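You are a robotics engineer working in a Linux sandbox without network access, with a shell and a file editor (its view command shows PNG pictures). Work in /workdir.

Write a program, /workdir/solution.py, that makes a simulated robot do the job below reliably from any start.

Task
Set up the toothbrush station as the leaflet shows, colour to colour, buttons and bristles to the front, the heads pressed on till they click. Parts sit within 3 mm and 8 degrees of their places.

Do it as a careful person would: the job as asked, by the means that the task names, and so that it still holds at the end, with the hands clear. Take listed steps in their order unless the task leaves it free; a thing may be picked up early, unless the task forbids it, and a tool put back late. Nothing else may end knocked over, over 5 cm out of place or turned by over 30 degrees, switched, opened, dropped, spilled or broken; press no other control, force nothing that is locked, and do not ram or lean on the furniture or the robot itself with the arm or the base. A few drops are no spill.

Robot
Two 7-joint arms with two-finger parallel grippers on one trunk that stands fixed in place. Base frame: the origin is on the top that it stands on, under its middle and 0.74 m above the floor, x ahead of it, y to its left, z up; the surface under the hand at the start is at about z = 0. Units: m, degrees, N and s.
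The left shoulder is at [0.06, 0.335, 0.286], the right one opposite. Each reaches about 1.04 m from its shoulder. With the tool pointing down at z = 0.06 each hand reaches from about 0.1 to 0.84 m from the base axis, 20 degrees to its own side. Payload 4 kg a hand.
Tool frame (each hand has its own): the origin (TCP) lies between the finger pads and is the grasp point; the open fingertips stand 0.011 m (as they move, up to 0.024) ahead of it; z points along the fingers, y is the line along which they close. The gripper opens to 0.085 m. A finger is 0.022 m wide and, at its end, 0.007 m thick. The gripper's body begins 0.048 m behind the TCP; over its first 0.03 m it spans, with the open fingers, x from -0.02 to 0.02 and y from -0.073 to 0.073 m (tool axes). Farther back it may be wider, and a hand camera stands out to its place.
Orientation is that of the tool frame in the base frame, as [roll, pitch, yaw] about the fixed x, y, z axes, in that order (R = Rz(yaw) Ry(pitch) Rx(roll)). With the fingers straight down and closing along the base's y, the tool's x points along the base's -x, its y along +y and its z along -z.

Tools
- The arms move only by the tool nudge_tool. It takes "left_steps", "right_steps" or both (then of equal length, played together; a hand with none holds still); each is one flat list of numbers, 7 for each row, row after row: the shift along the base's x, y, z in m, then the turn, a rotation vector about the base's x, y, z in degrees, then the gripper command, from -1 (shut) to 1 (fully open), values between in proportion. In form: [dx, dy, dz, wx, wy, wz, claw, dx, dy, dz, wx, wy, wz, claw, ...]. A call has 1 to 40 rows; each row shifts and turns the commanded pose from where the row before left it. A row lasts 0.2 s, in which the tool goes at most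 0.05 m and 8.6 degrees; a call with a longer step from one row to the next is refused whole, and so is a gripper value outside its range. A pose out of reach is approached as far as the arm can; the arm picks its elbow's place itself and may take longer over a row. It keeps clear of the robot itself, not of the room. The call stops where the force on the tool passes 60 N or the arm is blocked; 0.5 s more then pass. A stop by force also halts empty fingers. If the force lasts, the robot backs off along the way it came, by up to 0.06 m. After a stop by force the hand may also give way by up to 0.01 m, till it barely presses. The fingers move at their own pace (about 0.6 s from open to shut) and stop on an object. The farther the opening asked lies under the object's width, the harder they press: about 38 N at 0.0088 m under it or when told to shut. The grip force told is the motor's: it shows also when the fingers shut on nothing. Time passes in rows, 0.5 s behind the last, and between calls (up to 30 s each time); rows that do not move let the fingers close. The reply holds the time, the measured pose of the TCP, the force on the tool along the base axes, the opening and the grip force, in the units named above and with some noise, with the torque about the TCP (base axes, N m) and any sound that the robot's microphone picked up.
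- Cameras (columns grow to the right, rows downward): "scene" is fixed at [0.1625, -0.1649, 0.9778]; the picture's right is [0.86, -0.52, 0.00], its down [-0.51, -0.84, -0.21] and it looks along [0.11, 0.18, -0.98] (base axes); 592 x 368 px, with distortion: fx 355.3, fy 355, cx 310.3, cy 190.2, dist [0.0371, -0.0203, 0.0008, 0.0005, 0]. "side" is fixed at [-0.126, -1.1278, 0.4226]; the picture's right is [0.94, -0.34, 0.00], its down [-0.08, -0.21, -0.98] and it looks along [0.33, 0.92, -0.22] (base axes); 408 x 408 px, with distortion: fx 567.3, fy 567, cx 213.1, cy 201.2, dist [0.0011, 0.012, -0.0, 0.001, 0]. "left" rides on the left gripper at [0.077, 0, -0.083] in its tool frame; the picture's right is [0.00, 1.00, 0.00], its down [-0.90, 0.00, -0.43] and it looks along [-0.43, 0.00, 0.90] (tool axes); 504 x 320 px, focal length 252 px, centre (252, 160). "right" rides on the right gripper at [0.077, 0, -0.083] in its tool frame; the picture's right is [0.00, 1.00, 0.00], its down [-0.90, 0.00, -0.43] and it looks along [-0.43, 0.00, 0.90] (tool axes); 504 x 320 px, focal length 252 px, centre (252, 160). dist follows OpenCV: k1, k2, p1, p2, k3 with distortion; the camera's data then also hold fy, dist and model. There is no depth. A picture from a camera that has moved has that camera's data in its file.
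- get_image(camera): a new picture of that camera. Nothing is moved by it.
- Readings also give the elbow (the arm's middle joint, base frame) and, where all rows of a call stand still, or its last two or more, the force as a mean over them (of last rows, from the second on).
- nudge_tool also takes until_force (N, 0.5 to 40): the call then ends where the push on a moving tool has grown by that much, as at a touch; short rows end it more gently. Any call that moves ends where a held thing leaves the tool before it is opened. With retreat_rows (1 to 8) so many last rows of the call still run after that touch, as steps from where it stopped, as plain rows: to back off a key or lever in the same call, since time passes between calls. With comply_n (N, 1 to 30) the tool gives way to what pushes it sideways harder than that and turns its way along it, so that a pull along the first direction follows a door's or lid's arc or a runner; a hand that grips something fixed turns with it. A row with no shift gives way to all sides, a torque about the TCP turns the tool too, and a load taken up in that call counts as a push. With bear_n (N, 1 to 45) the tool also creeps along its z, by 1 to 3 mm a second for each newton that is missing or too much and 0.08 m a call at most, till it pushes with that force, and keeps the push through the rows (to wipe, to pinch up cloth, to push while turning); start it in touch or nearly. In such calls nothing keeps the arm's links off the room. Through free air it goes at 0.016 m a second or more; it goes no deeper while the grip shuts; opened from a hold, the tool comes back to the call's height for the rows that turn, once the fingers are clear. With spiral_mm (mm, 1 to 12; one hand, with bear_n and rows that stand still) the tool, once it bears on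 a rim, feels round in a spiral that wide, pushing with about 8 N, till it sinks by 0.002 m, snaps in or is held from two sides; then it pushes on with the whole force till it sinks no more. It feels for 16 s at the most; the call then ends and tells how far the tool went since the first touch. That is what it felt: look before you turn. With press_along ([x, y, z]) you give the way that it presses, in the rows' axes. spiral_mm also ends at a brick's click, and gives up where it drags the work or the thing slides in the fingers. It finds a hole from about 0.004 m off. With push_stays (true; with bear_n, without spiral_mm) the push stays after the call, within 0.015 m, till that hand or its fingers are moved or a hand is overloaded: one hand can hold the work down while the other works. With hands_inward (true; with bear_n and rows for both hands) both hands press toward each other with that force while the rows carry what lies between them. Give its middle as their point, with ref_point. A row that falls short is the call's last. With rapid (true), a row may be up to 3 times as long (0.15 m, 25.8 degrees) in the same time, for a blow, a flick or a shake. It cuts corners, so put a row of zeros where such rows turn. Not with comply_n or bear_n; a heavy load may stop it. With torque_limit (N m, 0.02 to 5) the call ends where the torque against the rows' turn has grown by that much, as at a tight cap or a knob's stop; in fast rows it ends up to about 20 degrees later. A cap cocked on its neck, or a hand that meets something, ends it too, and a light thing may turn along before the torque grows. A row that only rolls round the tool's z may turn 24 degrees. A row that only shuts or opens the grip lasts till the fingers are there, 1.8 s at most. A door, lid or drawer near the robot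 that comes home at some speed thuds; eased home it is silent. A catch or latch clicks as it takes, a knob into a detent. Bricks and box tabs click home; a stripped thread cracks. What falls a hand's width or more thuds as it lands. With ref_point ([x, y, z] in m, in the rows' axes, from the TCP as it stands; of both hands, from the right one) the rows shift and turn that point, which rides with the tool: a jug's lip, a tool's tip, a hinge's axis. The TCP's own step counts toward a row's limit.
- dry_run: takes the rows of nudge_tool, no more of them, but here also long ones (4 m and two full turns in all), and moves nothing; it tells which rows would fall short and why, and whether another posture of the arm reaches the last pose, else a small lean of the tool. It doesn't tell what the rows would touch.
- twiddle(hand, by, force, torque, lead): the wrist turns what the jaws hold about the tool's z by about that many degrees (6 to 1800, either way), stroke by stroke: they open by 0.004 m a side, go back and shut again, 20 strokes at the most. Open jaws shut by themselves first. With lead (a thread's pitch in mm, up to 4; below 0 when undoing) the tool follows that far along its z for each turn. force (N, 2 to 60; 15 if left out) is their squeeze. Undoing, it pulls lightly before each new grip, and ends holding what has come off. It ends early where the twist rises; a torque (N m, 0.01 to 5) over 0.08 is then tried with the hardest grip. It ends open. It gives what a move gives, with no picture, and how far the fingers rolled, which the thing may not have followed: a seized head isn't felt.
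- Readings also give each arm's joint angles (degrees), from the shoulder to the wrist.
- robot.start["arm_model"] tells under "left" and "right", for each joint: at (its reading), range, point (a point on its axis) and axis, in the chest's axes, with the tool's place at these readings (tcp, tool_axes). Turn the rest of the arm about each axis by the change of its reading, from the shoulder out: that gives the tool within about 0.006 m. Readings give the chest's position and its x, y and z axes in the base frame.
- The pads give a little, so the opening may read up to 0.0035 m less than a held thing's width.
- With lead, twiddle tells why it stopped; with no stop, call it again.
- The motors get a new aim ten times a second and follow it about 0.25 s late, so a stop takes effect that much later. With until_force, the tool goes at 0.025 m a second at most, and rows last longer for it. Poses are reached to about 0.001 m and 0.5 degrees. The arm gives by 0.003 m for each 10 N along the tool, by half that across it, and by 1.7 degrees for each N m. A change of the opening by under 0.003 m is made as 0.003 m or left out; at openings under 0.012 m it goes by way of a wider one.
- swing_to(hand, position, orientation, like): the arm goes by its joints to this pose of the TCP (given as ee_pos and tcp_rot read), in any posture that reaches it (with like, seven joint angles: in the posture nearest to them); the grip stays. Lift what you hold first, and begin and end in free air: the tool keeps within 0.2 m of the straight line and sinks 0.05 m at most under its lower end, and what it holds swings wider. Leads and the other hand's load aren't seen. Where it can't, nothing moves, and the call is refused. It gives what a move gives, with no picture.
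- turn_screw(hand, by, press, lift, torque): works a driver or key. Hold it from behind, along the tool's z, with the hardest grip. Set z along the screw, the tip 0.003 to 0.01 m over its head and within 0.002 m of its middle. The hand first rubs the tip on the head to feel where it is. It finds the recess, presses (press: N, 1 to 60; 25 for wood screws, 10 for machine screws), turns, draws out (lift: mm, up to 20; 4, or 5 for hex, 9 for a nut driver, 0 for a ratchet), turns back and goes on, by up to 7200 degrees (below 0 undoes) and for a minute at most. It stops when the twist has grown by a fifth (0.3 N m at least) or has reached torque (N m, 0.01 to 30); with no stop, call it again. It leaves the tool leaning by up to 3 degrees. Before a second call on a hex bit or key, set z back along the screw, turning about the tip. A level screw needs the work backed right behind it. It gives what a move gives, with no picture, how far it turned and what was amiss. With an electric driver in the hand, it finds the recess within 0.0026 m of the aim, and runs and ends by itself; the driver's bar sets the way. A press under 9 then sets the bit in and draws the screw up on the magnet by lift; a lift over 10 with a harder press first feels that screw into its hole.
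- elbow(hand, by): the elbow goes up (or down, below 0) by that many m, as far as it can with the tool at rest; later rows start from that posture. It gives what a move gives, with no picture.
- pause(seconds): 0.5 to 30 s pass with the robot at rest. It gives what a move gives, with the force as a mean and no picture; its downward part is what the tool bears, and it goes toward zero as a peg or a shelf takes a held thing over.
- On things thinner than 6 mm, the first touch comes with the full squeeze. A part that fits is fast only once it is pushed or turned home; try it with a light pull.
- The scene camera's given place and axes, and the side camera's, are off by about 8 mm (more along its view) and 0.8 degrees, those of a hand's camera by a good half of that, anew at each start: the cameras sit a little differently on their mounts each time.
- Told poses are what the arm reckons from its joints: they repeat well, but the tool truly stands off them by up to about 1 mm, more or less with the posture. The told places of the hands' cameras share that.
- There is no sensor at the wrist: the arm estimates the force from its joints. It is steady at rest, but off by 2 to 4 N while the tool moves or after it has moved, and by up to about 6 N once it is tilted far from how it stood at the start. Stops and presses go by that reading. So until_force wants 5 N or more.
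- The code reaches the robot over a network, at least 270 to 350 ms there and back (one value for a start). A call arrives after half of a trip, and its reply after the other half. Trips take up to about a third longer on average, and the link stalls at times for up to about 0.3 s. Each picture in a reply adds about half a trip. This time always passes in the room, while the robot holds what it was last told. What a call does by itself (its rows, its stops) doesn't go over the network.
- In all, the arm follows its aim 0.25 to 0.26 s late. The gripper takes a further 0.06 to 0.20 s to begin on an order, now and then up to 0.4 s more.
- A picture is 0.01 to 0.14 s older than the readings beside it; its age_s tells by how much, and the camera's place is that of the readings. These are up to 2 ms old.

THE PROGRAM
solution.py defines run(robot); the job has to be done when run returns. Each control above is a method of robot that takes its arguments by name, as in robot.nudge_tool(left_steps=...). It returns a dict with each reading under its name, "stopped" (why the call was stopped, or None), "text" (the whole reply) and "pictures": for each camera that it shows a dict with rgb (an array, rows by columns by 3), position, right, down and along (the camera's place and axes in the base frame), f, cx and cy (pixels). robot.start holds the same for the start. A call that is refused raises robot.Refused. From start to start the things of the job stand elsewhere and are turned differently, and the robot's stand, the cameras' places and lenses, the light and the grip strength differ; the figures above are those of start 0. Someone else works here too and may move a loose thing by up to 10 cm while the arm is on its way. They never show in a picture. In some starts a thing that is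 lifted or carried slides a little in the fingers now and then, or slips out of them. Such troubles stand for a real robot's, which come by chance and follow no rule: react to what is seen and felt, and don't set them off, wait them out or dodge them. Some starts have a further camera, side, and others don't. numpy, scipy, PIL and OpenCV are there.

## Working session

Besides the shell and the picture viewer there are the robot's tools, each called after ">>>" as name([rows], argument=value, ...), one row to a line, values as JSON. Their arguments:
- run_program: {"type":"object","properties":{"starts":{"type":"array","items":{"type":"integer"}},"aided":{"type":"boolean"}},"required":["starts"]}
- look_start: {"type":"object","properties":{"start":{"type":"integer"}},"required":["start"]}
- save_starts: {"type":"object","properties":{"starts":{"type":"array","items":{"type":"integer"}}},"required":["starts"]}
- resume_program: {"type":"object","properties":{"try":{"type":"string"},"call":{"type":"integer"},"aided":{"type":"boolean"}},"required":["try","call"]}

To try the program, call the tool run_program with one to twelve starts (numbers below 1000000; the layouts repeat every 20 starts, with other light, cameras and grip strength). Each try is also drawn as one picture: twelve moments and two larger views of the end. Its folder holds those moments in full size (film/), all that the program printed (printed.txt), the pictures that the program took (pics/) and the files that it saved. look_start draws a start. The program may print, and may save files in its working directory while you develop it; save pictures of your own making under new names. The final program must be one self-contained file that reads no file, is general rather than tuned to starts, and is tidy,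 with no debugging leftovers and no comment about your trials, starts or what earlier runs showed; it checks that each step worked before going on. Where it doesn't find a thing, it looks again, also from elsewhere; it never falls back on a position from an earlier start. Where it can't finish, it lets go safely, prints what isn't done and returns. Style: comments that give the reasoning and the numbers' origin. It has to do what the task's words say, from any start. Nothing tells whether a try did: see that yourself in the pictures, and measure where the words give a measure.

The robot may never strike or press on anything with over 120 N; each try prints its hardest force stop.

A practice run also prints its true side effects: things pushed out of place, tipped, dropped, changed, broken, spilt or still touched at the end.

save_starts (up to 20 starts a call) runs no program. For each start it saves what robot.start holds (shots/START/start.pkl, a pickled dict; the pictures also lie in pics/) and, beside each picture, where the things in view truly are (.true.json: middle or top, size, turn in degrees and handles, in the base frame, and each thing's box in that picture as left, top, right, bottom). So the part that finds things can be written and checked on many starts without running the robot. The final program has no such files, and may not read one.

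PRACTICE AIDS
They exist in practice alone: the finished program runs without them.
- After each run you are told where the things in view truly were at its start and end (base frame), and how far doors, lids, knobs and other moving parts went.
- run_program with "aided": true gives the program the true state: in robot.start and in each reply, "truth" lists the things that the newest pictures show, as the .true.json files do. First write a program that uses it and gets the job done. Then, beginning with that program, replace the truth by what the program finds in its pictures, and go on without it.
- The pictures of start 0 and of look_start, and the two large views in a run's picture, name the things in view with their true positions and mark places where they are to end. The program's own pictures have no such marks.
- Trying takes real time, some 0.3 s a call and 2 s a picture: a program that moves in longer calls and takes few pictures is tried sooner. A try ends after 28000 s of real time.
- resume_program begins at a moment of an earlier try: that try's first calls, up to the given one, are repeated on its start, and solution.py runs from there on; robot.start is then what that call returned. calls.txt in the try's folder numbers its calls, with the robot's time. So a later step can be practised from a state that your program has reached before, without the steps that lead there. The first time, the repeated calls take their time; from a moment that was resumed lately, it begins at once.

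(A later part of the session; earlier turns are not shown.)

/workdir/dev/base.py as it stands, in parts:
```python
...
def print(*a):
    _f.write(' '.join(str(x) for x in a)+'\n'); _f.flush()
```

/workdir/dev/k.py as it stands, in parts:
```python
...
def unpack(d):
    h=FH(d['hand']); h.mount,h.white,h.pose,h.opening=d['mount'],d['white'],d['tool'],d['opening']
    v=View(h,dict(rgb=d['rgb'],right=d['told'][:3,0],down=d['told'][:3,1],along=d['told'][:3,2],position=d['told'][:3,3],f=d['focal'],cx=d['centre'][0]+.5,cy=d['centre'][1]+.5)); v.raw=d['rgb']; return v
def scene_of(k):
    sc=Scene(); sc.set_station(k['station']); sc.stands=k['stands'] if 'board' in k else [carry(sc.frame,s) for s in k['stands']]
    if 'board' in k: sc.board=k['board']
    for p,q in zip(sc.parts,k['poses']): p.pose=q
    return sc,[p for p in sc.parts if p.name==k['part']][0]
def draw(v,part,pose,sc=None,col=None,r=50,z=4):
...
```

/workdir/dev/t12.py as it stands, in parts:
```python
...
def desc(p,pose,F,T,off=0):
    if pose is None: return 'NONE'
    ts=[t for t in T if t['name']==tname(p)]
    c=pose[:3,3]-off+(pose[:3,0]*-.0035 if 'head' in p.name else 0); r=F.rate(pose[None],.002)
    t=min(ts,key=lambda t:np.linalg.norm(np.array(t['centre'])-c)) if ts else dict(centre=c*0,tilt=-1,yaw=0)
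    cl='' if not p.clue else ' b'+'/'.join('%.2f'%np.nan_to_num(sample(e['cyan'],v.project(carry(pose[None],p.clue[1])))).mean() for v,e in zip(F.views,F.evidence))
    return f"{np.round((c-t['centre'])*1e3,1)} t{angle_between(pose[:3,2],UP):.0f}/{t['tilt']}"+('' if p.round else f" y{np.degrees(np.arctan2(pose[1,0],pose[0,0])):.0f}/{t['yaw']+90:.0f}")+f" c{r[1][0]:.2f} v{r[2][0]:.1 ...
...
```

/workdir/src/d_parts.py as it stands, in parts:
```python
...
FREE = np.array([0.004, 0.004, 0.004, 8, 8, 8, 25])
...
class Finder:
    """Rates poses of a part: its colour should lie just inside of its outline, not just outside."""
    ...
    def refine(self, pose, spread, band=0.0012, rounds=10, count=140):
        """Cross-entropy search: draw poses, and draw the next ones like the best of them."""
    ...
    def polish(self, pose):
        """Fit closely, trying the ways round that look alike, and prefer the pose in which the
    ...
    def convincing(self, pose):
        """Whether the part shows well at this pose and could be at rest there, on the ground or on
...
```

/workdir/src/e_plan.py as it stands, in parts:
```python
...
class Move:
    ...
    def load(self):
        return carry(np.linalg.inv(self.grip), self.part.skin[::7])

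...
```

```bash
cd /workdir; for r in 031_start318 031_start236; do echo == $r; grep -v 'heard: thud\|hold0 final\| first \|unwind' runs/$r/log.txt | sed 's/ handle//; s/ true / T/; s/stopped in row.*hand): //' | cut -c1-125 | awk '/ grasp /{print $1,$2,$3,$4; next} {print}' | head -130; done
```

```text
== 031_start318
36|84s bearings True [ 0.35047589 -0.12009295  0.16229272] [-2.6 1.3 2.7 -2.3 -3.8 -5.1][199 201 182] [0.5 -1.6 4.7 -13.2 9.3
43|128s find pink l [420 105 84] t0 y-1 err[-0.0 -0.2 0.0] Tt0 y-90.0 c0.97 v1.5
49|143s grasp w27.2 F38
52|150s ! TEST DROP pink [302 148 250]
53|151s ! SETBACK it slipped out of the fingers
61|166s ! search pink [296 51 22] t90 y-5 err[0.6 0.1 -0.5] Tt90 y-57.0
70|181s find pink l [295 51 24] t90 y-5 err[0.4 -0.3 0.7] Tt90 y-57.0 c0.99 v1.4
70|181s plan l hold1 ASIDE [300 55 84] t0 lean 35>55 yaw 85 cost 3.8 stop 0
76|199s grasp w23.1 F42
88|230s find pink l [300 56 84] t0 y153 err[0.4 -0.5 0.0] Tt0 y60.0 c0.95 v2.0
88|230s ! PROBE upright after 1
100|256s find HEAD orange r [416 -345 44] t0 y1 err[0.1 -0.5 -0.0] Tt0 y-90.0 c0.87 v2.0
105|269s grasp w11.2 F44
108|276s ! TEST DROP HEAD orange [314 -327 200]
109|278s ! SETBACK it slipped out of the fingers
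117|292s ! search HEAD orange [267 -347 20] t83 y23 err[-0.1 -0.7 -0.1] Tt84 y-67.0
124|307s find HEAD orange r [268 -346 20] t83 y23 err[1.1 -0.4 -0.1] Tt84 y-67.0 c0.85 v2.0
124|307s plan r hold0 ASIDE [351 -370 20] t83 lean 22>22 yaw 203 cost 3.4 stop 0
129|323s grasp w11.2 F44
139|345s find HEAD orange r [352 -371 20] t83 y83 err[0.8 -0.7 -0.1] Tt84 y-6.0 c0.88 v2.0
139|345s plan r hold0 ASIDE [351 -370 44] t0 lean 48>35 yaw 83 cost 2.5 stop 0
145|361s grasp w10.9 F44
156|386s find HEAD orange r [352 -371 44] t0 y98 err[1.0 -1.0 0.0] Tt0 y0.0 c0.87 v2.0
156|386s ! PROBE upright after 2
162|399s find sand timer r [272 -257 47] t0 err[0.5 -0.4 -0.0] Tt0 y91.0 c0.81 v2.0
168|414s grasp w24.0 F37
170|419s   ~moved sonic brush head [351 -323 15] by 48 t91
171|421s ! TEST DROP sand timer [346 -376 200]
172|422s ! SETBACK it slipped out of the fingers
179|436s ! search sand timer [317 -427 23] t90 err[0.3 -1.3 2.2] Tt90 y-94.0
186|449s find sand timer r [317 -427 21] t90 err[0.4 -0.8 -0.1] Tt90 y-94.0 c0.83 v1.4
186|449s ! changed HEAD orange [350 -325 16] t92 y-155 err[2.2 -1.0 0.7] Tt91 y-144.0 was [352 -371 44]
186|449s plan r hold0 ASIDE [451 -220 47] t0 lean 31>60 yaw 179 cost 4.7 stop 0
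191|467s grasp w23.6 F37
202|496s find sand timer r [453 -220 47] t0 err[0.8 -0.3 -0.0] Tt0 y-178.0 c0.83 v1.8
202|496s ! PROBE upright after 1
209|512s find HEAD pink r [416 -285 44] t0 y3 err[0.2 -0.6 0.0] Tt0 y-90.0 c0.87 v1.7
215|526s grasp w11.2 F44
218|533s ! TEST DROP HEAD pink [357 -246 200]
219|534s ! SETBACK it slipped out of the fingers
227|548s ! search HEAD pink [332 -256 20] t83 y-5 err[1.4 -0.5 -0.1] Tt84 y-95.0
233|561s find HEAD pink r [333 -256 20] t83 y-4 err[2.1 -0.4 -0.1] Tt84 y-95.0 c0.96 v2.0
233|561s plan r hold1 ASIDE [451 -120 20] t83 lean 7>7 yaw 176 cost 5.7 stop 0
239|584s grasp w13.9 F40
250|609s find HEAD pink r [452 -120 20] t83 y-95 err[0.6 -1.1 -0.1] Tt84 y175.0 c0.92 v2.0
250|609s plan r hold0 ASIDE [301 -395 44] t0 lean 28>55 yaw 85 cost 3.4 stop 0
257|631s grasp w11.2 F44
269|665s find HEAD pink r [301 -396 44] t0 y-33 err[-0.0 -0.5 -0.0] Tt0 y-118.0 c0.69 v2.0
269|665s ! PROBE upright after 2
280|687s find orange l [420 170 84] t0 y-1 err[-0.0 -0.0 0.0] Tt0 y-90.0 c0.95 v1.5
286|703s grasp w27.2 F39
289|709s ! TEST DROP orange [372 142 250]
290|710s ! SETBACK it slipped out of the fingers
298|723s ! search orange [309 236 16] t96 y-159 err[-0.6 -0.2 -0.5] Tt96 y-138.0
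307|739s find orange l [310 236 17] t97 y124 err[-0.1 -0.0 0.2] Tt96 y-138.0 c0.99 v1.8
307|739s plan l hold0 ASIDE [325 155 25] t97 lean 8>8 yaw 132 cost 5.2 stop 0
312|759s grasp w27.5 F40
324|785s find orange l [325 155 20] t90 y-161 err[-0.2 -0.3 -0.5] Tt90 y133.0 c0.97 v1.8
324|785s plan l hold0 ASIDE [325 130 84] t0 lean 35>55 yaw 43 cost 3.1 stop 0
328|797s ! tuck -0.107 > -0.161 
330|801s ! tuck -0.113 > -0.163 
334|808s grasp w26.9 F38
351|849s find orange l [326 130 84] t0 y30 err[-0.7 0.2 0.0] Tt0 y-60.0 c0.98 v1.9
351|849s ! PROBE upright after 2
358|865s find blue l [419 40 84] t0 y2 err[-0.6 0.1 0.0] Tt0 y-90.0 c0.97 v1.3
364|880s grasp w27.2 F39
367|889s ! TEST DROP blue [294 149 249]
368|890s ! SETBACK it slipped out of the fingers
376|903s ! search blue [366 255 13] t90 y108 err[-0.7 0.8 -0.5] Tt90 y-137.0
385|921s find blue l [367 253 13] t90 y108 err[-0.4 -0.6 -0.5] Tt90 y-137.0 c0.81 v2.0
385|921s plan l hold1 ASIDE [451 -45 84] t0 lean 40>50 yaw 198 cost 4.5 stop 0
391|938s grasp w22.8 F40
404|972s find blue l [450 -44 84] t0 y122 err[-0.2 0.5 -0.0] Tt0 y30.0 c0.92 v1.7
404|972s ! PROBE upright after 1
413|993s find HEAD pink r [301 -396 44] t0 y-34 err[0.4 -0.3 0.0] Tt0 y-118.0 c0.71 v2.0
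418|1006s grasp w11.2 F43
421|1013s ! TEST DROP HEAD pink [370 -244 200]
422|1015s ! SETBACK it slipped out of the fingers
430|1028s ! search HEAD pink [369 -238 44] t0 y-8 err[0.1 -0.8 0.0] Tt0 y-102.0
436|1040s find HEAD pink r [369 -238 44] t0 y-11 err[0.4 -0.4 -0.0] Tt0 y-102.0 c0.67 v2.0
436|1040s ! PROBE upright after 0
437|1046s end pics 88 elbows 12 max elbow y-wall -0.107 real 989s cpu 143
== 031_start236
33|78s bearings True [0.35012869 0.07962916 0.01944249] [1.2 -2.5 -7.9 0.1 -6.6 2.4][233 230 215] [-6.4 3.4 -4.1 12.3 5.2 -6.
39|119s find pink l [420 305 84] t0 y0 err[0.2 -0.2 0.0] Tt0 y-90.0 c0.96 v1.5
45|134s grasp w27.3 F36
48|141s ! TEST DROP pink [369 209 250]
49|142s ! SETBACK it slipped out of the fingers
56|153s ! search pink [322 289 22] t90 y33 err[-0.1 -0.0 -0.5] Tt90 y99.0
63|168s find pink l [322 289 22] t90 y32 err[0.2 -0.1 -0.5] Tt90 y99.0 c0.96 v1.5
63|168s plan l hold2 ASIDE [325 254 84] t0 lean 38>55 yaw 127 cost 5.6 stop 0
66|179s ! tuck -0.103 > -0.160 
70|186s grasp w25.5 F40
80|214s find pink l [326 256 84] t0 y12 err[0.0 -0.6 -0.0] Tt0 y-77.0 c0.98 v1.8
80|214s ! PROBE upright after 1
87|231s find HEAD orange l [416 -145 44] t0 y0 err[0.2 -0.5 0.0] Tt0 y-90.0 c0.88 v2.0
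92|243s grasp w10.7 F42
95|250s ! TEST DROP HEAD orange [357 -127 200]
96|251s ! SETBACK it slipped out of the fingers
104|264s ! search HEAD orange [307 -110 20] t83 y-20 err[1.5 -0.4 -0.1] Tt84 y-110.0
110|278s find HEAD orange l [306 -109 20] t83 y-20 err[0.8 0.1 -0.1] Tt84 y-110.0 c0.91 v2.0
110|278s plan l hold0 ASIDE [300 -121 20] t83 lean 2>2 yaw 160 cost 2.7 stop 0
115|296s grasp w10.7 F42
125|319s find HEAD orange l [301 -120 20] t83 y-109 err[-0.2 -0.5 -0.1] Tt84 y161.0 c0.89 v2.0
125|319s plan l hold0 ASIDE [325 -96 44] t0 lean 28>55 yaw 71 cost 2.4 stop 0
131|340s grasp w11.3 F42
143|372s find HEAD orange l [326 -96 44] t0 y30 err[-0.0 -1.0 -0.0] Tt0 y-58.0 c0.87 v2.0
143|372s ! PROBE upright after 2
149|384s find sand timer l [224 -83 47] t0 err[0.6 -0.2 -0.0] Tt0 y45.0 c0.86 v1.9
154|399s grasp w23.2 F42
156|405s   ~moved sonic brush head [279 -93 17] by 31 t91
157|407s   ~moved sonic brush head [279 -98 15] by 5 t91
157|407s ! TEST DROP sand timer [374 -133 200]
158|408s ! SETBACK it slipped out of the fingers
166|422s ! search sand timer [343 -79 21] t90 err[0.1 0.3 -0.2] Tt90 y42.0
172|435s find sand timer l [342 -80 21] t90 err[-0.6 -0.7 -0.3] Tt90 y42.0 c0.68 v1.5
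172|435s ! changed HEAD orange [280 -95 16] t92 y96 err[1.5 -0.3 0.7] Tt91 y-96.0 was [326 -96 44]
172|435s plan r hold2 final lean 45>45 yaw 312 cost 4.3 stop 0
179|458s grasp w21.5 F41
182|467s load [351 -4 91] t0 err[-0.2 0.4 -1.7] Tt1 y113.0 S [350.4 79.5] -0.0
184|472s insert off [0.4 0.2 -2.0] F [-2 0 1]
192|488s find sand timer r [349 -4 55] t0 err[-0.7 -1.4 -0.0] Tt0 y113.0 c0.82 v1.4
192|488s ! PROBE upright after 1
198|502s find HEAD pink r None 
314|783s ! search HEAD pink None
314|783s ! PROBE lost
320|797s find orange l [420 370 84] t0 y2 err[0.4 -0.1 0.0] Tt0 y-90.0 c0.92 v1.5
326|814s grasp w27.3 F38
329|821s ! TEST DROP orange [321 333 250]
330|823s ! SETBACK it slipped out of the fingers
337|836s ! search orange [407 381 36] t79 y-4 err[1.0 0.1 -0.2] Tt78 y-77.0
344|850s find orange l [406 381 36] t79 y7 err[0.3 0.3 -0.2] Tt78 y-77.0 c0.95 v1.7
344|850s plan l hold0 ASIDE [450 155 84] t0 lean 34>45 yaw 193 cost 3.3 stop 0
350|869s grasp w27.3 F37
363|906s find orange l [449 155 84] t0 y89 err[0.4 0.3 0.0] Tt0 y-1.0 c0.95 v1.8
363|906s ! PROBE upright after 1
369|920s find blue l [420 239 84] t0 y11 err[0.1 -0.9 0.0] Tt0 y-90.0 c0.85 v1.2
374|935s grasp w28.7 F42
377|944s ! TEST DROP blue [310 271 249]
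378|945s ! SETBACK it slipped out of the fingers
385|957s ! search blue [363 368 20] t90 y-2 err[0.0 0.1 -0.5] Tt90 y-27.0
392|970s find blue l [363 368 20] t90 y-30 err[0.3 0.2 -0.5] Tt90 y-27.0 c0.91 v1.7
392|970s plan l hold0 ASIDE [450 80 84] t0 lean 45>45 yaw 243 cost 3.7 stop 0
398|989s grasp w26.7 F38
411|1025s find blue l [449 80 84] t0 y64 err[0.3 -0.5 0.0] Tt0 y-29.0 c0.94 v1.4
411|1025s ! PROBE upright after 1
418|1043s ! search HEAD pink [416 -85 44] t0 y5 err[0.1 -0.7 0.0] Tt0 y-90.0
424|1056s find HEAD pink l [416 -85 44] t0 y0 err[0.4 -0.1 0.0] Tt0 y-90.0 c0.83 v2.0
429|1069s grasp w10.7 F42
432|1076s ! TEST DROP HEAD pink [307 -181 200]
433|1077s ! SETBACK it slipped out of the fingers
449|1116s ! search HEAD pink [278 -183 20] t83 y1 err[-0.3 -0.8 -0.1] Tt84 y-89.0
456|1131s find HEAD pink r [279 -182 20] t83 y1 err[0.4 -0.5 -0.1] Tt84 y-89.0 c0.85 v2.0
456|1131s plan l hold1 ASIDE [300 -196 44] t0 lean 27>60 yaw 6 cost 4.0 stop 0
463|1156s grasp w12.8 F33
478|1198s find HEAD pink r None 
504|1257s ! search HEAD pink [302 -199 44] t0 y23 err[-0.5 -0.5 -0.0] Tt0 y-65.0
511|1273s find HEAD pink r None 
552|1364s ! search HEAD pink [533 -31 38] t19 y-93 err[121.1 177.8 -4.9] Tt0 y-90.0
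558|1379s find HEAD pink r None 
604|1485s ! search HEAD pink [302 -198 44] t0 y21 err[-0.2 0.4 0.0] Tt0 y-65.0
610|1498s find HEAD pink r None 
726|1770s ! search HEAD pink None
726|1770s ! PROBE lost
727|1776s end pics 190 elbows 11 max elbow y-wall -0.073 real 1628s cpu 279
```

```bash
cd /workdir; grep bearings runs/031_start236/log.txt; grep ' first' runs/031_start236/log.txt | cut -c1-110; cat > dev/t46.py <<'E'
exec(open('/workdir/dev/t12.py').read().split("if __name__")[0])
K=[k for k in pickle.load(open(f'/workdir/runs/{sys.argv[1]}/keep.pkl','rb')) if k['kind']=='find' and 'head' in k['part'] and k['views'][0]['hand']==sys.argv[2]]
rows=[]
for k in K[:5]:
    sc,p=scene_of(k); V=[unpack(d) for d in k['views']]; F=Finder(sc,p,V); q=F.polish(F.refine(k['starts'][0],FREE*.7,.003,5)); print(desc(p,q,F,k['truth']),F.convincing(q))
    rows.append(np.hstack([draw(v,p,q,col=c,r=55,z=2) for v in V for c in (None,'pale','cyan')]))
cv2.imwrite('/workdir/dev/m.png',np.vstack(rows))
E
OMP_NUM_THREADS=1 python3 dev/t46.py 031_start236 right
```

```text
33|78s bearings True [0.35012869 0.07962916 0.01944249] [1.2 -2.5 -7.9 0.1 -6.6 2.4][233 230 215] [-6.4 3.4 -4.1 12.3 5.2 -6.2][254 254 254]
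33|78s   first pink handle [420 305 84] t0 y0 err[0.5 -0.3 0.0] true t0 y-90.0
33|78s   first orange handle [420 370 84] t0 y14 err[0.3 0.1 0.0] true t0 y-90.0
33|78s   first blue handle [420 239 84] t0 y-4 err[0.5 -1.5 0.0] true t0 y-90.0
33|78s   first pink ring [235 225 13] t0 err[-0.0 -0.3 -0.5] true t0 y76.0
33|78s   first orange ring [253 390 13] t0 err[0.8 0.3 -0.5] true t0 y-74.0
33|78s   first blue ring [278 305 13] t0 err[0.5 -0.0 -0.5] true t0 y-19.0
33|78s   first HEAD pink handle [416 -86 44] t0 y2 err[0.0 -1.0 -0.0] true t0 y-90.0
33|78s   first HEAD orange handle [416 -145 44] t0 y5 err[0.0 0.2 0.0] true t0 y-90.0
33|78s   first HEAD blue handle [416 -206 44] t0 y-2 err[0.4 -1.1 0.0] true t0 y-90.0
33|78s   first sand timer [223 -84 47] t0 err[0.5 -0.8 0.0] true t0 y45.0
[-1.1 -0.5 -0. ] t0/0 y-7/0 c0.77 v2.0 b0.02/0.05 False
[ 0.4 -0.5 -0.1] t83/84 y1/1 c0.85 v2.0 b0.00/0.00 True
[-0.8 -0.5 -0. ] t0/0 y11/25 c0.83 v2.0 b0.02/0.00 False
[-0.7 -0.7  0. ] t0/0 y22/25 c0.78 v2.0 b0.00/0.00 False
[128.9 177.6  -9. ] t0/0 y-117/0 c0.08 v2.0 b0.33/0.08 False
```

View /workdir/dev/m.png

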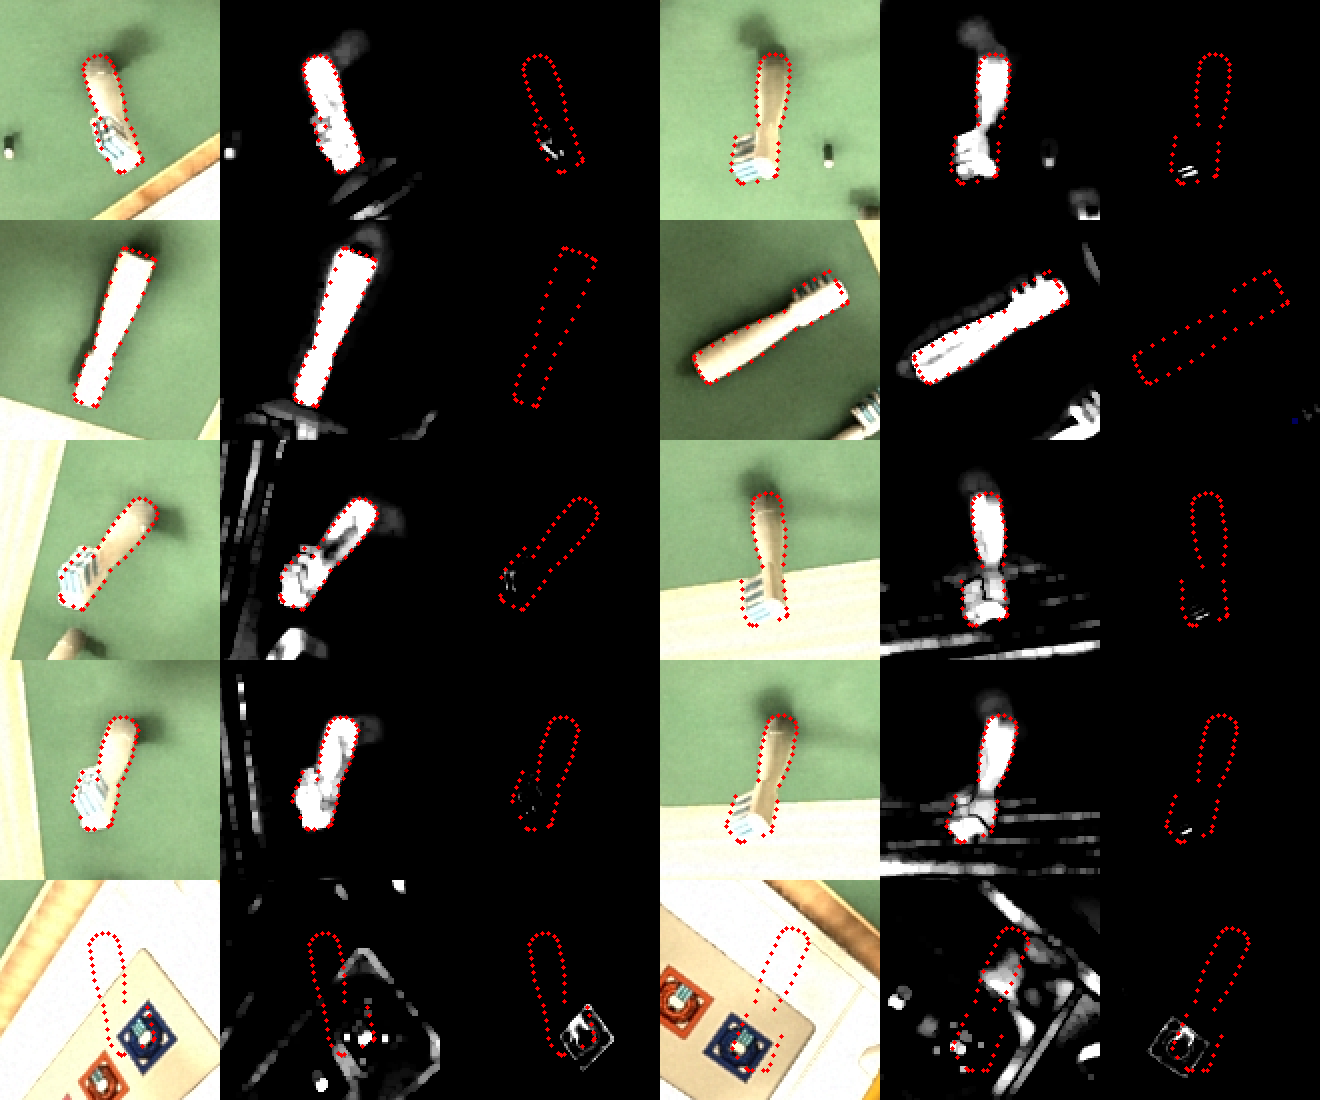

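```bash
cd /workdir; python3 - <<'E'
import numpy as np
np.set_printoptions(precision=3,suppress=True,linewidth=200)
R=np.load('dev/casts.npy'); W=R[:,2:5]; B=R[:,5:8]
w=np.log(W[:,:2]/W[:,1:]); b=np.log(B[:,:2]/B[:,1:])
for lo,hi in((150,200),(200,220),(220,235),(235,248),(248,256)):
    m=(W.max(1)>lo)&(W.max(1)<=hi); print(lo,hi,m.sum(),'w',w[m].mean(0),w[m].std(0),'b',b[m].mean(0),b[m].std(0),'diff sd',(w-b)[m].std(0),'G ratio',np.median(B[m,1]/W[m,1]), [np.polyfit(b[m,i],w[m,i],1) for i in(0,1)])
print(R[W.max(1)>245].round())
E
```

```text
150 200 27 w [0.043 0.101] [0.029 0.041] b [-0.23   0.336] [0.068 0.062] diff sd [0.055 0.053] G ratio 0.41704547136997383 [array([0.273, 0.106]), array([ 0.353, -0.018])]
200 220 38 w [0.04  0.081] [0.033 0.034] b [-0.221  0.327] [0.067 0.061] diff sd [0.048 0.047] G ratio 0.4135324660687869 [array([0.362, 0.12 ]), array([ 0.354, -0.034])]
220 235 51 w [0.032 0.069] [0.03  0.023] b [-0.22   0.318] [0.052 0.06 ] diff sd [0.044 0.055] G ratio 0.4158296206507456 [array([0.304, 0.099]), array([0.144, 0.024])]
235 248 39 w [0.041 0.068] [0.028 0.027] b [-0.197  0.328] [0.053 0.053] diff sd [0.043 0.044] G ratio 0.4092394206125923 [array([0.31 , 0.102]), array([ 0.277, -0.023])]
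248 256 28 w [0.017 0.049] [0.034 0.037] b [-0.195  0.328] [0.082 0.073] diff sd [0.065 0.074] G ratio 0.39222469548869354 [array([0.271, 0.07 ]), array([0.114, 0.012])]
[[ 12.   1. 254. 254. 249.  75.  90.  63.]
 [ 13.   1. 254. 254. 252.  74.  75.  61.]
 [ 14.  -1. 255. 253. 227.  97. 105.  83.]
 [ 18.  -1. 251. 228. 205.  99. 109.  80.]
 [ 19.   1. 245. 241. 233.  45.  56.  39.]
 [201.   1. 252. 235. 215.  94.  95.  78.]
 [206.   1. 255. 253. 249.  65.  87.  68.]
 [209.  -1. 234. 253. 249.  76. 113.  86.]
 [213.   1. 248. 243. 226.  63.  77.  54.]
 [215.   1. 255. 254. 235.  70.  85.  58.]
 [217.  -1. 246. 235. 221.  99. 123.  93.]
 [218.   1. 253. 248. 236.  63.  74.  52.]
 [225.   1. 246. 249. 243.  78.  98.  71.]
 [227.   1. 254. 236. 216.  61.  66.  46.]
 [228.   1. 246. 242. 228.  77.  85.  61.]
 [229.   1. 254. 253. 235.  69.  83.  55.]
 [229.  -1. 246. 241. 230.  73.  98.  72.]
 [236.  -1. 254. 254. 254. 150. 182. 132.]
 [246.   1. 255. 255. 254.  66.  86.  56.]
 [249.  -1. 255. 254. 246. 105. 133.  97.]
 [251.   1. 250. 235. 217.  43.  52.  31.]
 [258.   1. 247. 244. 239.  60.  77.  57.]
 [261.  -1. 254. 254. 247.  96. 122.  88.]
 [269.  -1. 248. 249. 237.  76. 101.  76.]
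 [274.   1. 254. 254. 252.  89. 114.  82.]
 [275.   1. 246. 234. 211.  93. 108.  71.]
 [280.   1. 255. 255. 254.  80.  99.  70.]
 [280.  -1. 255. 254. 238.  96. 119.  85.]
 [288.   1. 252. 243. 231.  87. 105.  76.]
 [290.   1. 254. 242. 224.  70.  86.  58.]
 [292.   1. 246. 236. 223.  79.  96.  70.]
 [300.   1. 246. 231. 213.  73.  90.  62.]
 [303.   1. 255. 241. 216.  86.  99.  66.]
 [304.   1. 250. 244. 231.  71.  92.  66.]
 [305.   1. 254. 254. 254.  82. 108.  90.]
 [309.   1. 249. 244. 235.  70.  83.  62.]
 [311.  -1. 241. 246. 235.  87. 114.  86.]
 [312.   1. 248. 235. 211.  72.  84.  59.]]
```

```bash
cd /workdir; ls; ls dev | head -100; wc -l src/*; cat dev/mk.sh
```

```text
dev
pics
runs
shots
solution.py
src
start0
ba.py
ba13.py
back0.pkl
back1.pkl
base.py
casts.npy
col.py
col2.py
corr0.npy
corr13.npy
dbg.py
drops0.pkl
drops1.pkl
e1.py
e2.py
e3.py
e4.py
e5.py
e6.py
e7.py
ed.py
geo.py
heads.pkl
ik.py
k.py
lg.sh
m.png
m0.png
m1.png
m2.png
m3.png
mk.sh
mkprobe.py
mkprobe2.py
mont.py
odd.sh
off.py
p1.py
p2.py
p2.sh
pp.sh
src_014
src_017
src_019
src_020
src_023
src_pre016
t1.py
t10.py
t11.py
t12.py
t13.py
t14.py
t15.py
t16.py
t17.py
t18.py
t19.py
t2.py
t20.py
t21.py
t22.py
t23.py
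t24.py
t25.py
t26.py
t27.py
t28.py
t29.py
t3.py
t30.py
t31.py
t32.py
t33.py
t34.py
t35.py
t36.py
t37.py
t38.py
t39.py
t4.py
t40.py
t41.py
t42.py
t43.py
t44.py
t45.py
t46.py
t5.py
t6.py
t7.py
t8.py
tr.py
tr.txt
variants.py
   19 src/a_head.py
  333 src/b_hand.py
  193 src/c_view.py
  472 src/d_parts.py
  283 src/e_plan.py
  413 src/f_job.py
 1713 total
#!/bin/bash
# mk.sh [python dict]: dev build; mk.sh final: final build
cd /workdir
python3 - "$1" <<'P'
import glob,sys
s='\n\n'.join(open(f).read().rstrip('\n')+'\n' for f in sorted(glob.glob('src/[a-z]_*.py')))
if sys.argv[1]!='final': s+=open('dev/dbg.py').read().replace('#CFG#','CFG = '+(sys.argv[1] or '{}'))
open('solution.py','w').write(s); compile(s,'solution.py','exec')
P
```

```bash
cd /workdir; cat src/a_head.py src/b_hand.py
```

```text
"""Set up the toothbrush station: handles, rings, heads (pressed till they click), sand timer.

Everything is found with the two hand cameras.  They are first calibrated on the station's
coloured socket frames.  Each part is then located by fitting its outline to colour evidence in
several pictures, and a grasp is chosen that is free of collisions both where the part lies and
where it has to go.  A part that cannot go there in one grasp is first stood up or laid out on a
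free spot.  Every step ends with a look, and what is not in its place is done again.

Units are m, degrees and N.  The kit's measures were taken from calibrated close-up pictures,
the gripper's from its data sheet.
"""
from copy import copy
from functools import lru_cache

import cv2
import numpy as np
from scipy.optimize import least_squares
from scipy.spatial.transform import Rotation

# ---------------------------------------------------------------------------------------------
# Poses
# ---------------------------------------------------------------------------------------------
UP = np.array([0.0, 0.0, 1.0])
DOWN = np.diag([-1.0, 1.0, -1.0])  # fingers down, closing along y, camera on the robot's side


def turn(vector):
    """Rotation matrices from rotation vectors in degrees."""
    return Rotation.from_rotvec(np.array(vector, float), degrees=True).as_matrix()


def turn_z(angle):
    return turn(np.multiply.outer(angle, UP))


def unit(vectors):
    return vectors / np.linalg.norm(vectors, axis=-1, keepdims=True)


def angle_between(a, b):
    return np.degrees(np.arccos(np.clip(np.sum(a * b, axis=-1), -1, 1)))


def upright_turn(axis):
    """Rotation vector of the shortest turn that takes the vertical to this axis."""
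    return unit(np.cross(UP, axis) + [1e-9, 0, 0]) * angle_between(axis, UP)[..., None]


def frame(place, axes=np.eye(3)):
    """Homogeneous transforms (also many at once)."""
    shape = np.broadcast_shapes(np.shape(place)[:-1], np.shape(axes)[:-2])
    result = np.zeros(shape + (4, 4))
    result[..., :3, :3], result[..., :3, 3], result[..., 3, 3] = axes, place, 1
    return result


def carry(pose, points):
    """Points (n x 3) given in a frame, in the frame's parent."""
    return points @ np.swapaxes(pose[..., :3, :3], -1, -2) + pose[..., None, :3, 3]


def raised(pose, height):
    return frame(np.multiply.outer(height, UP)) @ pose


def tool_pose(coordinates):
    """From (x, y, z, lean about x, lean about y, yaw): DOWN is first yawed, then leant."""
    q = np.array(coordinates, float)
    flat = q.reshape(-1, 6)
    axes = turn(flat[:, [3, 4, 4]] * [1, 1, 0]) @ turn_z(flat[:, 5]) @ DOWN
    return frame(q[..., :3], axes.reshape(q.shape[:-1] + (3, 3)))


def lean_of(poses):
    return angle_between(poses[..., :3, 2], -UP)


def combinations(*values):
    return [grid.ravel() for grid in np.meshgrid(*[np.array(v, float) for v in values], indexing='ij')]


def ramp(value, low, high):
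    return np.clip((value - low) / (high - low), 0, 1)


# ---------------------------------------------------------------------------------------------
# The gripper (tool frame)
# ---------------------------------------------------------------------------------------------
FULL_OPENING = 0.085
PAD_HALF_WIDTH, PAD_LENGTH = 0.011, 0.0375
CAMERA_PLACE = np.array([0.077, 0.0, -0.083])
CAMERA_ALONG = np.array([-0.43, 0.0, 0.90])
WRIST_BACK, UPPER_ARM, FOREARM = 0.31, 0.421, 0.314  # from the arm model
FOOT_ZONE = 0.06  # the robot keeps its gripper this far from the axis of an arm's foot, but for near the table


def fingertip(opening):
    """How far the fingertips stand ahead of the TCP: they swing on 57.5 mm links."""
    return np.sqrt(0.0575 ** 2 - (opening / 2 - 0.0057) ** 2) - 0.033


def box_corners(x, y, z):
    return np.array([[a, b, c] for a in x for b in y for c in z], float)


def finger_blocks(opening):
    """Both fingers as convex blocks, each a pair of rectangles (x range, y range, z)."""
    inner, tip = opening / 2, fingertip(opening)
    pad, link = (-PAD_HALF_WIDTH, PAD_HALF_WIDTH), (-0.0195, 0.0195)
    blocks = [
        [(pad, (inner, inner + 0.007), tip), (pad, (inner, inner + 0.013), tip - 0.006)],
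        [(pad, (inner, inner + 0.013), tip - 0.006), (pad, (inner, inner + 0.014), tip - 0.034)],
        [((-0.0135, 0.0135), (inner + 0.002, inner + 0.016), tip - 0.034),
         ((-0.0135, 0.0135), (inner + 0.002, inner + 0.030), tip - 0.051)],
        [((-0.0135, 0.0135), (inner + 0.015, inner + 0.030), tip - 0.051),
         ((-0.0135, 0.0135), (0.040, 0.073), -0.076)],
        [(link, (inner + 0.002, inner + 0.014), tip - 0.038), (link, (0.006, 0.020), -0.075)],
    ]
    return blocks + [[(x, (-y[1], -y[0]), z) for x, y, z in block] for block in blocks]


def spaced(low, high, spacing):
    return np.linspace(low, high, int(np.ceil(np.max(np.abs(np.subtract(high, low))) / spacing)) + 1)


def block_points(blocks, spacing):
    """Points on the surfaces of such blocks."""
    points = []
    for block in blocks:
        layers = spaced(*[np.r_[x, y, z] for x, y, z in block], spacing)
        for number, (x0, x1, y0, y1, z) in enumerate(layers):
            points += [(x, y, z) for x in spaced(x0, x1, spacing) for y in spaced(y0, y1, spacing)
                       if number in (0, len(layers) - 1) or x in (x0, x1) or y in (y0, y1)]
    return np.array(points)


@lru_cache(maxsize=None)
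def finger_points(opening):
    return block_points(finger_blocks(opening), 0.007)


def body_points():
    boxes = [((-0.02, 0.02), (-0.042, 0.042), (-0.048, -0.078)),  # palm
             ((0.04, 0.10), (-0.02, 0.02), (-0.074, -0.112)),  # camera
             ((-0.062, -0.033), (-0.015, 0.015), (-0.08, -0.122)),  # cable plug
             ((0.03, 0.075), (-0.045, 0.045), (-0.17, -0.20))]  # wrist module
    around = np.linspace(0, 2 * np.pi, 24, endpoint=False)
    tube = [(r * np.cos(a), r * np.sin(a), z) for a in around for r, z in
            [(0.03, -0.076)] + [(0.042 if z > -0.15 else 0.047, z) for z in spaced(-0.076, -0.36, 0.018)]]
    return np.vstack([block_points([[(x, y, z) for z in ends] for x, y, ends in boxes], 0.013), tube])


BODY_POINTS = body_points()


# ---------------------------------------------------------------------------------------------
# One arm with its gripper and camera
# ---------------------------------------------------------------------------------------------
class Hand:
    """The arm is kept with its elbow straight over the line from shoulder to wrist.  There it is
    clear of the wall, and its joints follow from the tool's pose alone."""

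    def __init__(self, robot, name):
        self.robot, self.name = robot, name
        self.side = 1 if name == 'left' else -1
        self.shoulder = np.array([0.06, 0.335 * self.side, 0.286])
        self.park = tool_pose([0.36, 0.36 * self.side, 0.36, 0, 0, 180])  # last joint in mid-range
        self.mount = np.zeros(6)  # the camera's shift (m) and turn (rad) from its told place
        self.white = np.array([225.0, 215.0, 198.0])  # under warm room light, until it is measured
        self.wall = 0.47  # y of the wall on the left: as near as it may be, until the station is found
        self.jaws = FULL_OPENING  # the opening that is asked for
        self.load = None  # points of the held part, in the tool frame
        self.clicked = False  # whether a click was heard since the last grasp
        self.take_reply(robot.start)

    def take_reply(self, reply):
        axes = Rotation.from_euler('xyz', reply[self.name + '_tcp_rot'], degrees=True).as_matrix()
        self.pose = frame(reply[self.name + '_ee_pos'], axes)
        self.opening = reply[self.name + '_opening']
        self.squeeze = reply[self.name + '_finger_force']
        self.elbow = np.array(reply[self.name + '_elbow'], float)
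        self.joints = np.array(reply[self.name + '_joint angles'], float)
        self.stopped = reply.get('stopped')
        self.clicked |= any('heard' in line and ('snap' in line or 'click' in line)
                            for line in reply.get('text', '').splitlines())

    def call(self, control, **arguments):
        """A call that is refused moves nothing, and counts as stopped."""
        try:
            self.take_reply(control(**arguments))
        except self.robot.Refused:
            self.stopped = 'refused'

    def posture(self, poses):
        """For tool poses: the way from shoulder to wrist, the elbow's place, the wrist's bend (below
        0 where it would fold the other way) and the last joint's angle."""
        along = poses[..., :3, 2]
        reach = poses[..., :3, 3] - WRIST_BACK * along - self.shoulder
        length = np.linalg.norm(reach, axis=-1, keepdims=True)
        line = reach / length
        across = unit(np.cross(line, UP))
        share = np.clip((FOREARM ** 2 + length ** 2 - UPPER_ARM ** 2) / (2 * FOREARM * length), -1, 1)
        forearm = line * share - np.cross(across, line) * np.sqrt(1 - share ** 2)
        hinge = np.cross(along, forearm)
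        bend = angle_between(forearm, along) * np.sign(np.sum(hinge * across, axis=-1))
        twist = np.arctan2(-np.sum(hinge * poses[..., :3, 0], axis=-1), np.sum(hinge * poses[..., :3, 1], axis=-1))
        return reach, self.shoulder + reach - FOREARM * forearm, bend, np.degrees(twist)

    def strain(self, poses):
        """0 for an easy pose, up to 1 at the end of what the arm is asked for, more beyond that.  The
        elbow folds to a reach of 0.25 m, the wrist bends to 117 degrees, the last joint turns to 175.
        The links have to pass 0.1 m in front of the camera mast, which stands at the origin."""
        reach, elbow, bend, twist = self.posture(poses)
        length = np.linalg.norm(reach, axis=-1)
        inmost = self.shoulder + reach / np.maximum(1, -reach[..., 1:2] / self.shoulder[1])  # up to the middle
        from_mast = np.maximum(inmost[..., 0], inmost[..., 1] * self.side)
        return np.max([np.zeros_like(length), (0.31 - length) / 0.04, (length - 0.66) / 0.05,
                       (25 - bend) / 15, (bend - 95) / 15, (abs(twist) - 120) / 40,
                       (elbow[..., 1] - self.wall + 0.16) / 0.075, (0.14 - from_mast) / 0.04], axis=0)

    def coordinates(self, pose):
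        """The inverse of tool_pose.  Paths are straight in these, so the yaw is counted in the same
        turn as the last joint: then no path crosses that joint's end."""
        lean = upright_turn(-pose[..., :3, 2])
        level = turn(-lean) @ pose[..., :3, :3] @ DOWN
        reach, _, _, twist = self.posture(pose)
        about = 180 + np.degrees(np.arctan2(reach[..., 1], reach[..., 0])) + twist
        yaw = about + (np.degrees(np.arctan2(level[..., 1, 0], level[..., 0, 0])) - about + 180) % 360 - 180
        return np.concatenate([pose[..., :3, 3], lean[..., :2], yaw[..., None]], axis=-1)

    def between(self, start, end, step, angle):
        """Poses from just after start to end, at most a step (m) and an angle apart."""
        a, b = self.coordinates(start), self.coordinates(end)
        swing = np.linalg.norm(b[3:5] - a[3:5]) + abs(b[5] - a[5])
        count = int(max(1, np.ceil(np.linalg.norm(b[:3] - a[:3]) / step), np.ceil(swing / angle)))
        return list(tool_pose(np.linspace(a, b, count + 1)[1:]))

    def over(self, pose, height):
        """The pose raised, and moved outward if the fingers or the load are in the zone round the foot."""
        points = np.vstack([finger_points(self.jaws)] + ([] if self.load is None else [self.load]))
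        lack = FOOT_ZONE + 0.009 - np.linalg.norm((carry(pose, points) - self.shoulder)[:, :2], axis=1).min()
        return frame(max(0, lack) * unit((pose[:3, 3] - self.shoulder) * [1, 1, 0])) @ raised(pose, height)

    def nudge(self, poses, **options):
        steps = []
        for last, pose in zip([self.pose, *poses], poses):
            spin = Rotation.from_matrix(pose[:3, :3] @ last[:3, :3].T).as_rotvec(degrees=True)
            steps += [*(pose[:3, 3] - last[:3, 3]), *spin, 2 * self.jaws / FULL_OPENING - 1]
        self.call(self.robot.nudge_tool, **{self.name + '_steps': [float(v) for v in steps]}, **options)

    def holding(self):
        """Empty fingers go on to the opening that was asked for."""
        return self.opening > self.jaws + 0.003 and self.squeeze > 5

    def move(self, *path, step=0.045):
        """Through free air; False if the arm fell short or lost its load.  As the tool turns, the elbow
        swings aside by up to 2 mm a degree.  The rows are split so that it can be put back in time."""
        step, angle = (step, 8.3) if self.load is None else (min(step, 0.02), 5)
        poses, limit = [self.pose], self.wall - 0.07  # 0.04 m from the wall the elbow would touch it
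        for start, end in zip([self.pose, *path], path):
            if not np.allclose(start, end, atol=0.0005):  # a still row keeps the corner from being cut
                poses += self.between(start, end, step, angle) + [end]
        while len(poses) > 2:
            ahead, before = np.array(poses[:-1]), self.elbow[1]
            turned = np.cumsum(Rotation.from_matrix(ahead[1:, :3, :3] @ ahead[:-1, :3, :3].swapaxes(1, 2)).magnitude())
            elbows = self.posture(ahead)[1][:, 1]
            worst = np.maximum.accumulate(before + elbows[1:] - elbows[0] + 0.002 * np.degrees(turned))
            count = np.clip(np.sum((worst < limit) & (np.degrees(turned) < 130)), 1, 39)
            self.nudge(poses[:count + 1])  # the first row makes up for what the last call missed
            poses = poses[count:]
            if self.stopped or self.miss(poses[0]) > 0.012 or (self.load is not None and not self.holding()):
                return False
            if np.linalg.norm(self.elbow - self.posture(self.pose)[1]) > 0.14:
                self.call(self.robot.elbow, hand=self.name, by=0.1)
            if self.elbow[1] > max(limit - 0.05, self.posture(self.pose)[1][1] + 0.01):
                self.tuck_elbow()
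            if self.elbow[1] > max(limit, before + 0.002):
                return False
        return True

    def tuck_elbow(self):
        """Swing the elbow up to 60 mm away from the wall.  If no joint turns by over 45 degrees, the tool
        strays by 5 mm at most on the way."""
        model = {key: np.array(values) for key, values in self.robot.start['arm_model'][self.name].items()}

        def places(joints):
            """Three points of the tool and the elbow's y, which is given less weight."""
            links = [np.eye(4)]
            for point, axis, angle in zip(model['point'], model['axis'], joints - model['at']):
                links.append(links[-1] @ frame(point, turn(axis * angle)) @ frame(-point))
            return np.r_[carry(links[7], model['tcp'] + 0.1 * np.eye(3)).ravel(), 0.2 * carry(links[3], model['point'])[3, 1]]

        wanted = places(self.joints) - np.r_[np.zeros(9), 0.2 * 0.06]
        change = least_squares(lambda joints: places(joints) - wanted, self.joints, x_scale=10).x - self.joints
        self.swing(self.pose, self.joints + change / max(1, abs(change).max() / 45))

    def feel(self, target, force, step=0.002):
        """Toward the target until something pushes back with this force; True if it did.  A stop comes
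        0.25 s late, so at 2 mm a row the push grows by another 8 N."""
        poses = self.between(self.pose, target, step, 4)
        for first in range(0, len(poses), 40):
            self.nudge(poses[first:first + 40], until_force=force)
            if self.stopped:
                return True
        return False

    def miss(self, target):
        """How far off the tool is, at the TCP or at the ends of what it may hold."""
        points = np.array([[0, 0, 0], [0, 0, 0.12], [0.05, 0, 0]])
        return np.linalg.norm(carry(self.pose, points) - carry(target, points), axis=1).max()

    def trim(self, target, point=(0, 0, 0)):
        """Bring this point (tool frame) to where the target has it.  The joints' friction leaves 0.5 mm
        at random after every move, so only what is well over that is worth another try."""
        for tolerance in (0.0009, 0.0014, 0.0025):
            if np.linalg.norm((self.pose - target) @ np.r_[point, 1]) < tolerance:
                return True
            if tolerance < 0.002:
                self.nudge(self.between(self.pose, target, 0.01, 4))
        return False

    def set_jaws(self, opening):
        self.jaws = float(np.clip(opening, 0, FULL_OPENING))
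        self.nudge([self.pose] * 2)

    def wound_up(self):
        """While the upper arm is about upright, joints 1 and 3 may turn against each other toward their
        ends.  At the park it is upright, so that there they can be turned back without a wide swing."""
        return abs(self.joints[[0, 2]]).max() > 125

    def swing(self, pose, joints):
        angles = Rotation.from_matrix(pose[:3, :3]).as_euler('xyz', degrees=True)
        self.call(self.robot.swing_to, hand=self.name, position=pose[:3, 3].tolist(),
                  orientation=angles.tolist(), like=[float(angle) for angle in joints])

    def swing_to_park(self):
        """From any posture to the one that the paths are planned for."""
        self.move(raised(self.pose, max(0, self.park[2, 3] - self.pose[2, 3])), step=0.03)
        self.swing(self.park, [0, 10, 0, 80, 0, 90, 0])
        if self.stopped:
            self.move(self.park)

    def picture(self):
        return View(self, self.robot.get_image(camera=self.name)['pictures'][self.name])


def looking_at(point, distance, lean_x=0.0, lean_y=0.0, yaw=180.0):
    """The tool poses that have this point in the middle of the hand camera's picture."""
    distance, *angles = np.broadcast_arrays(distance, 0, 0, 0, lean_x, lean_y, yaw)
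    offset = CAMERA_PLACE + np.multiply.outer(distance, CAMERA_ALONG)
    return frame(point) @ tool_pose(np.stack(angles, axis=-1)) @ frame(-offset)
```

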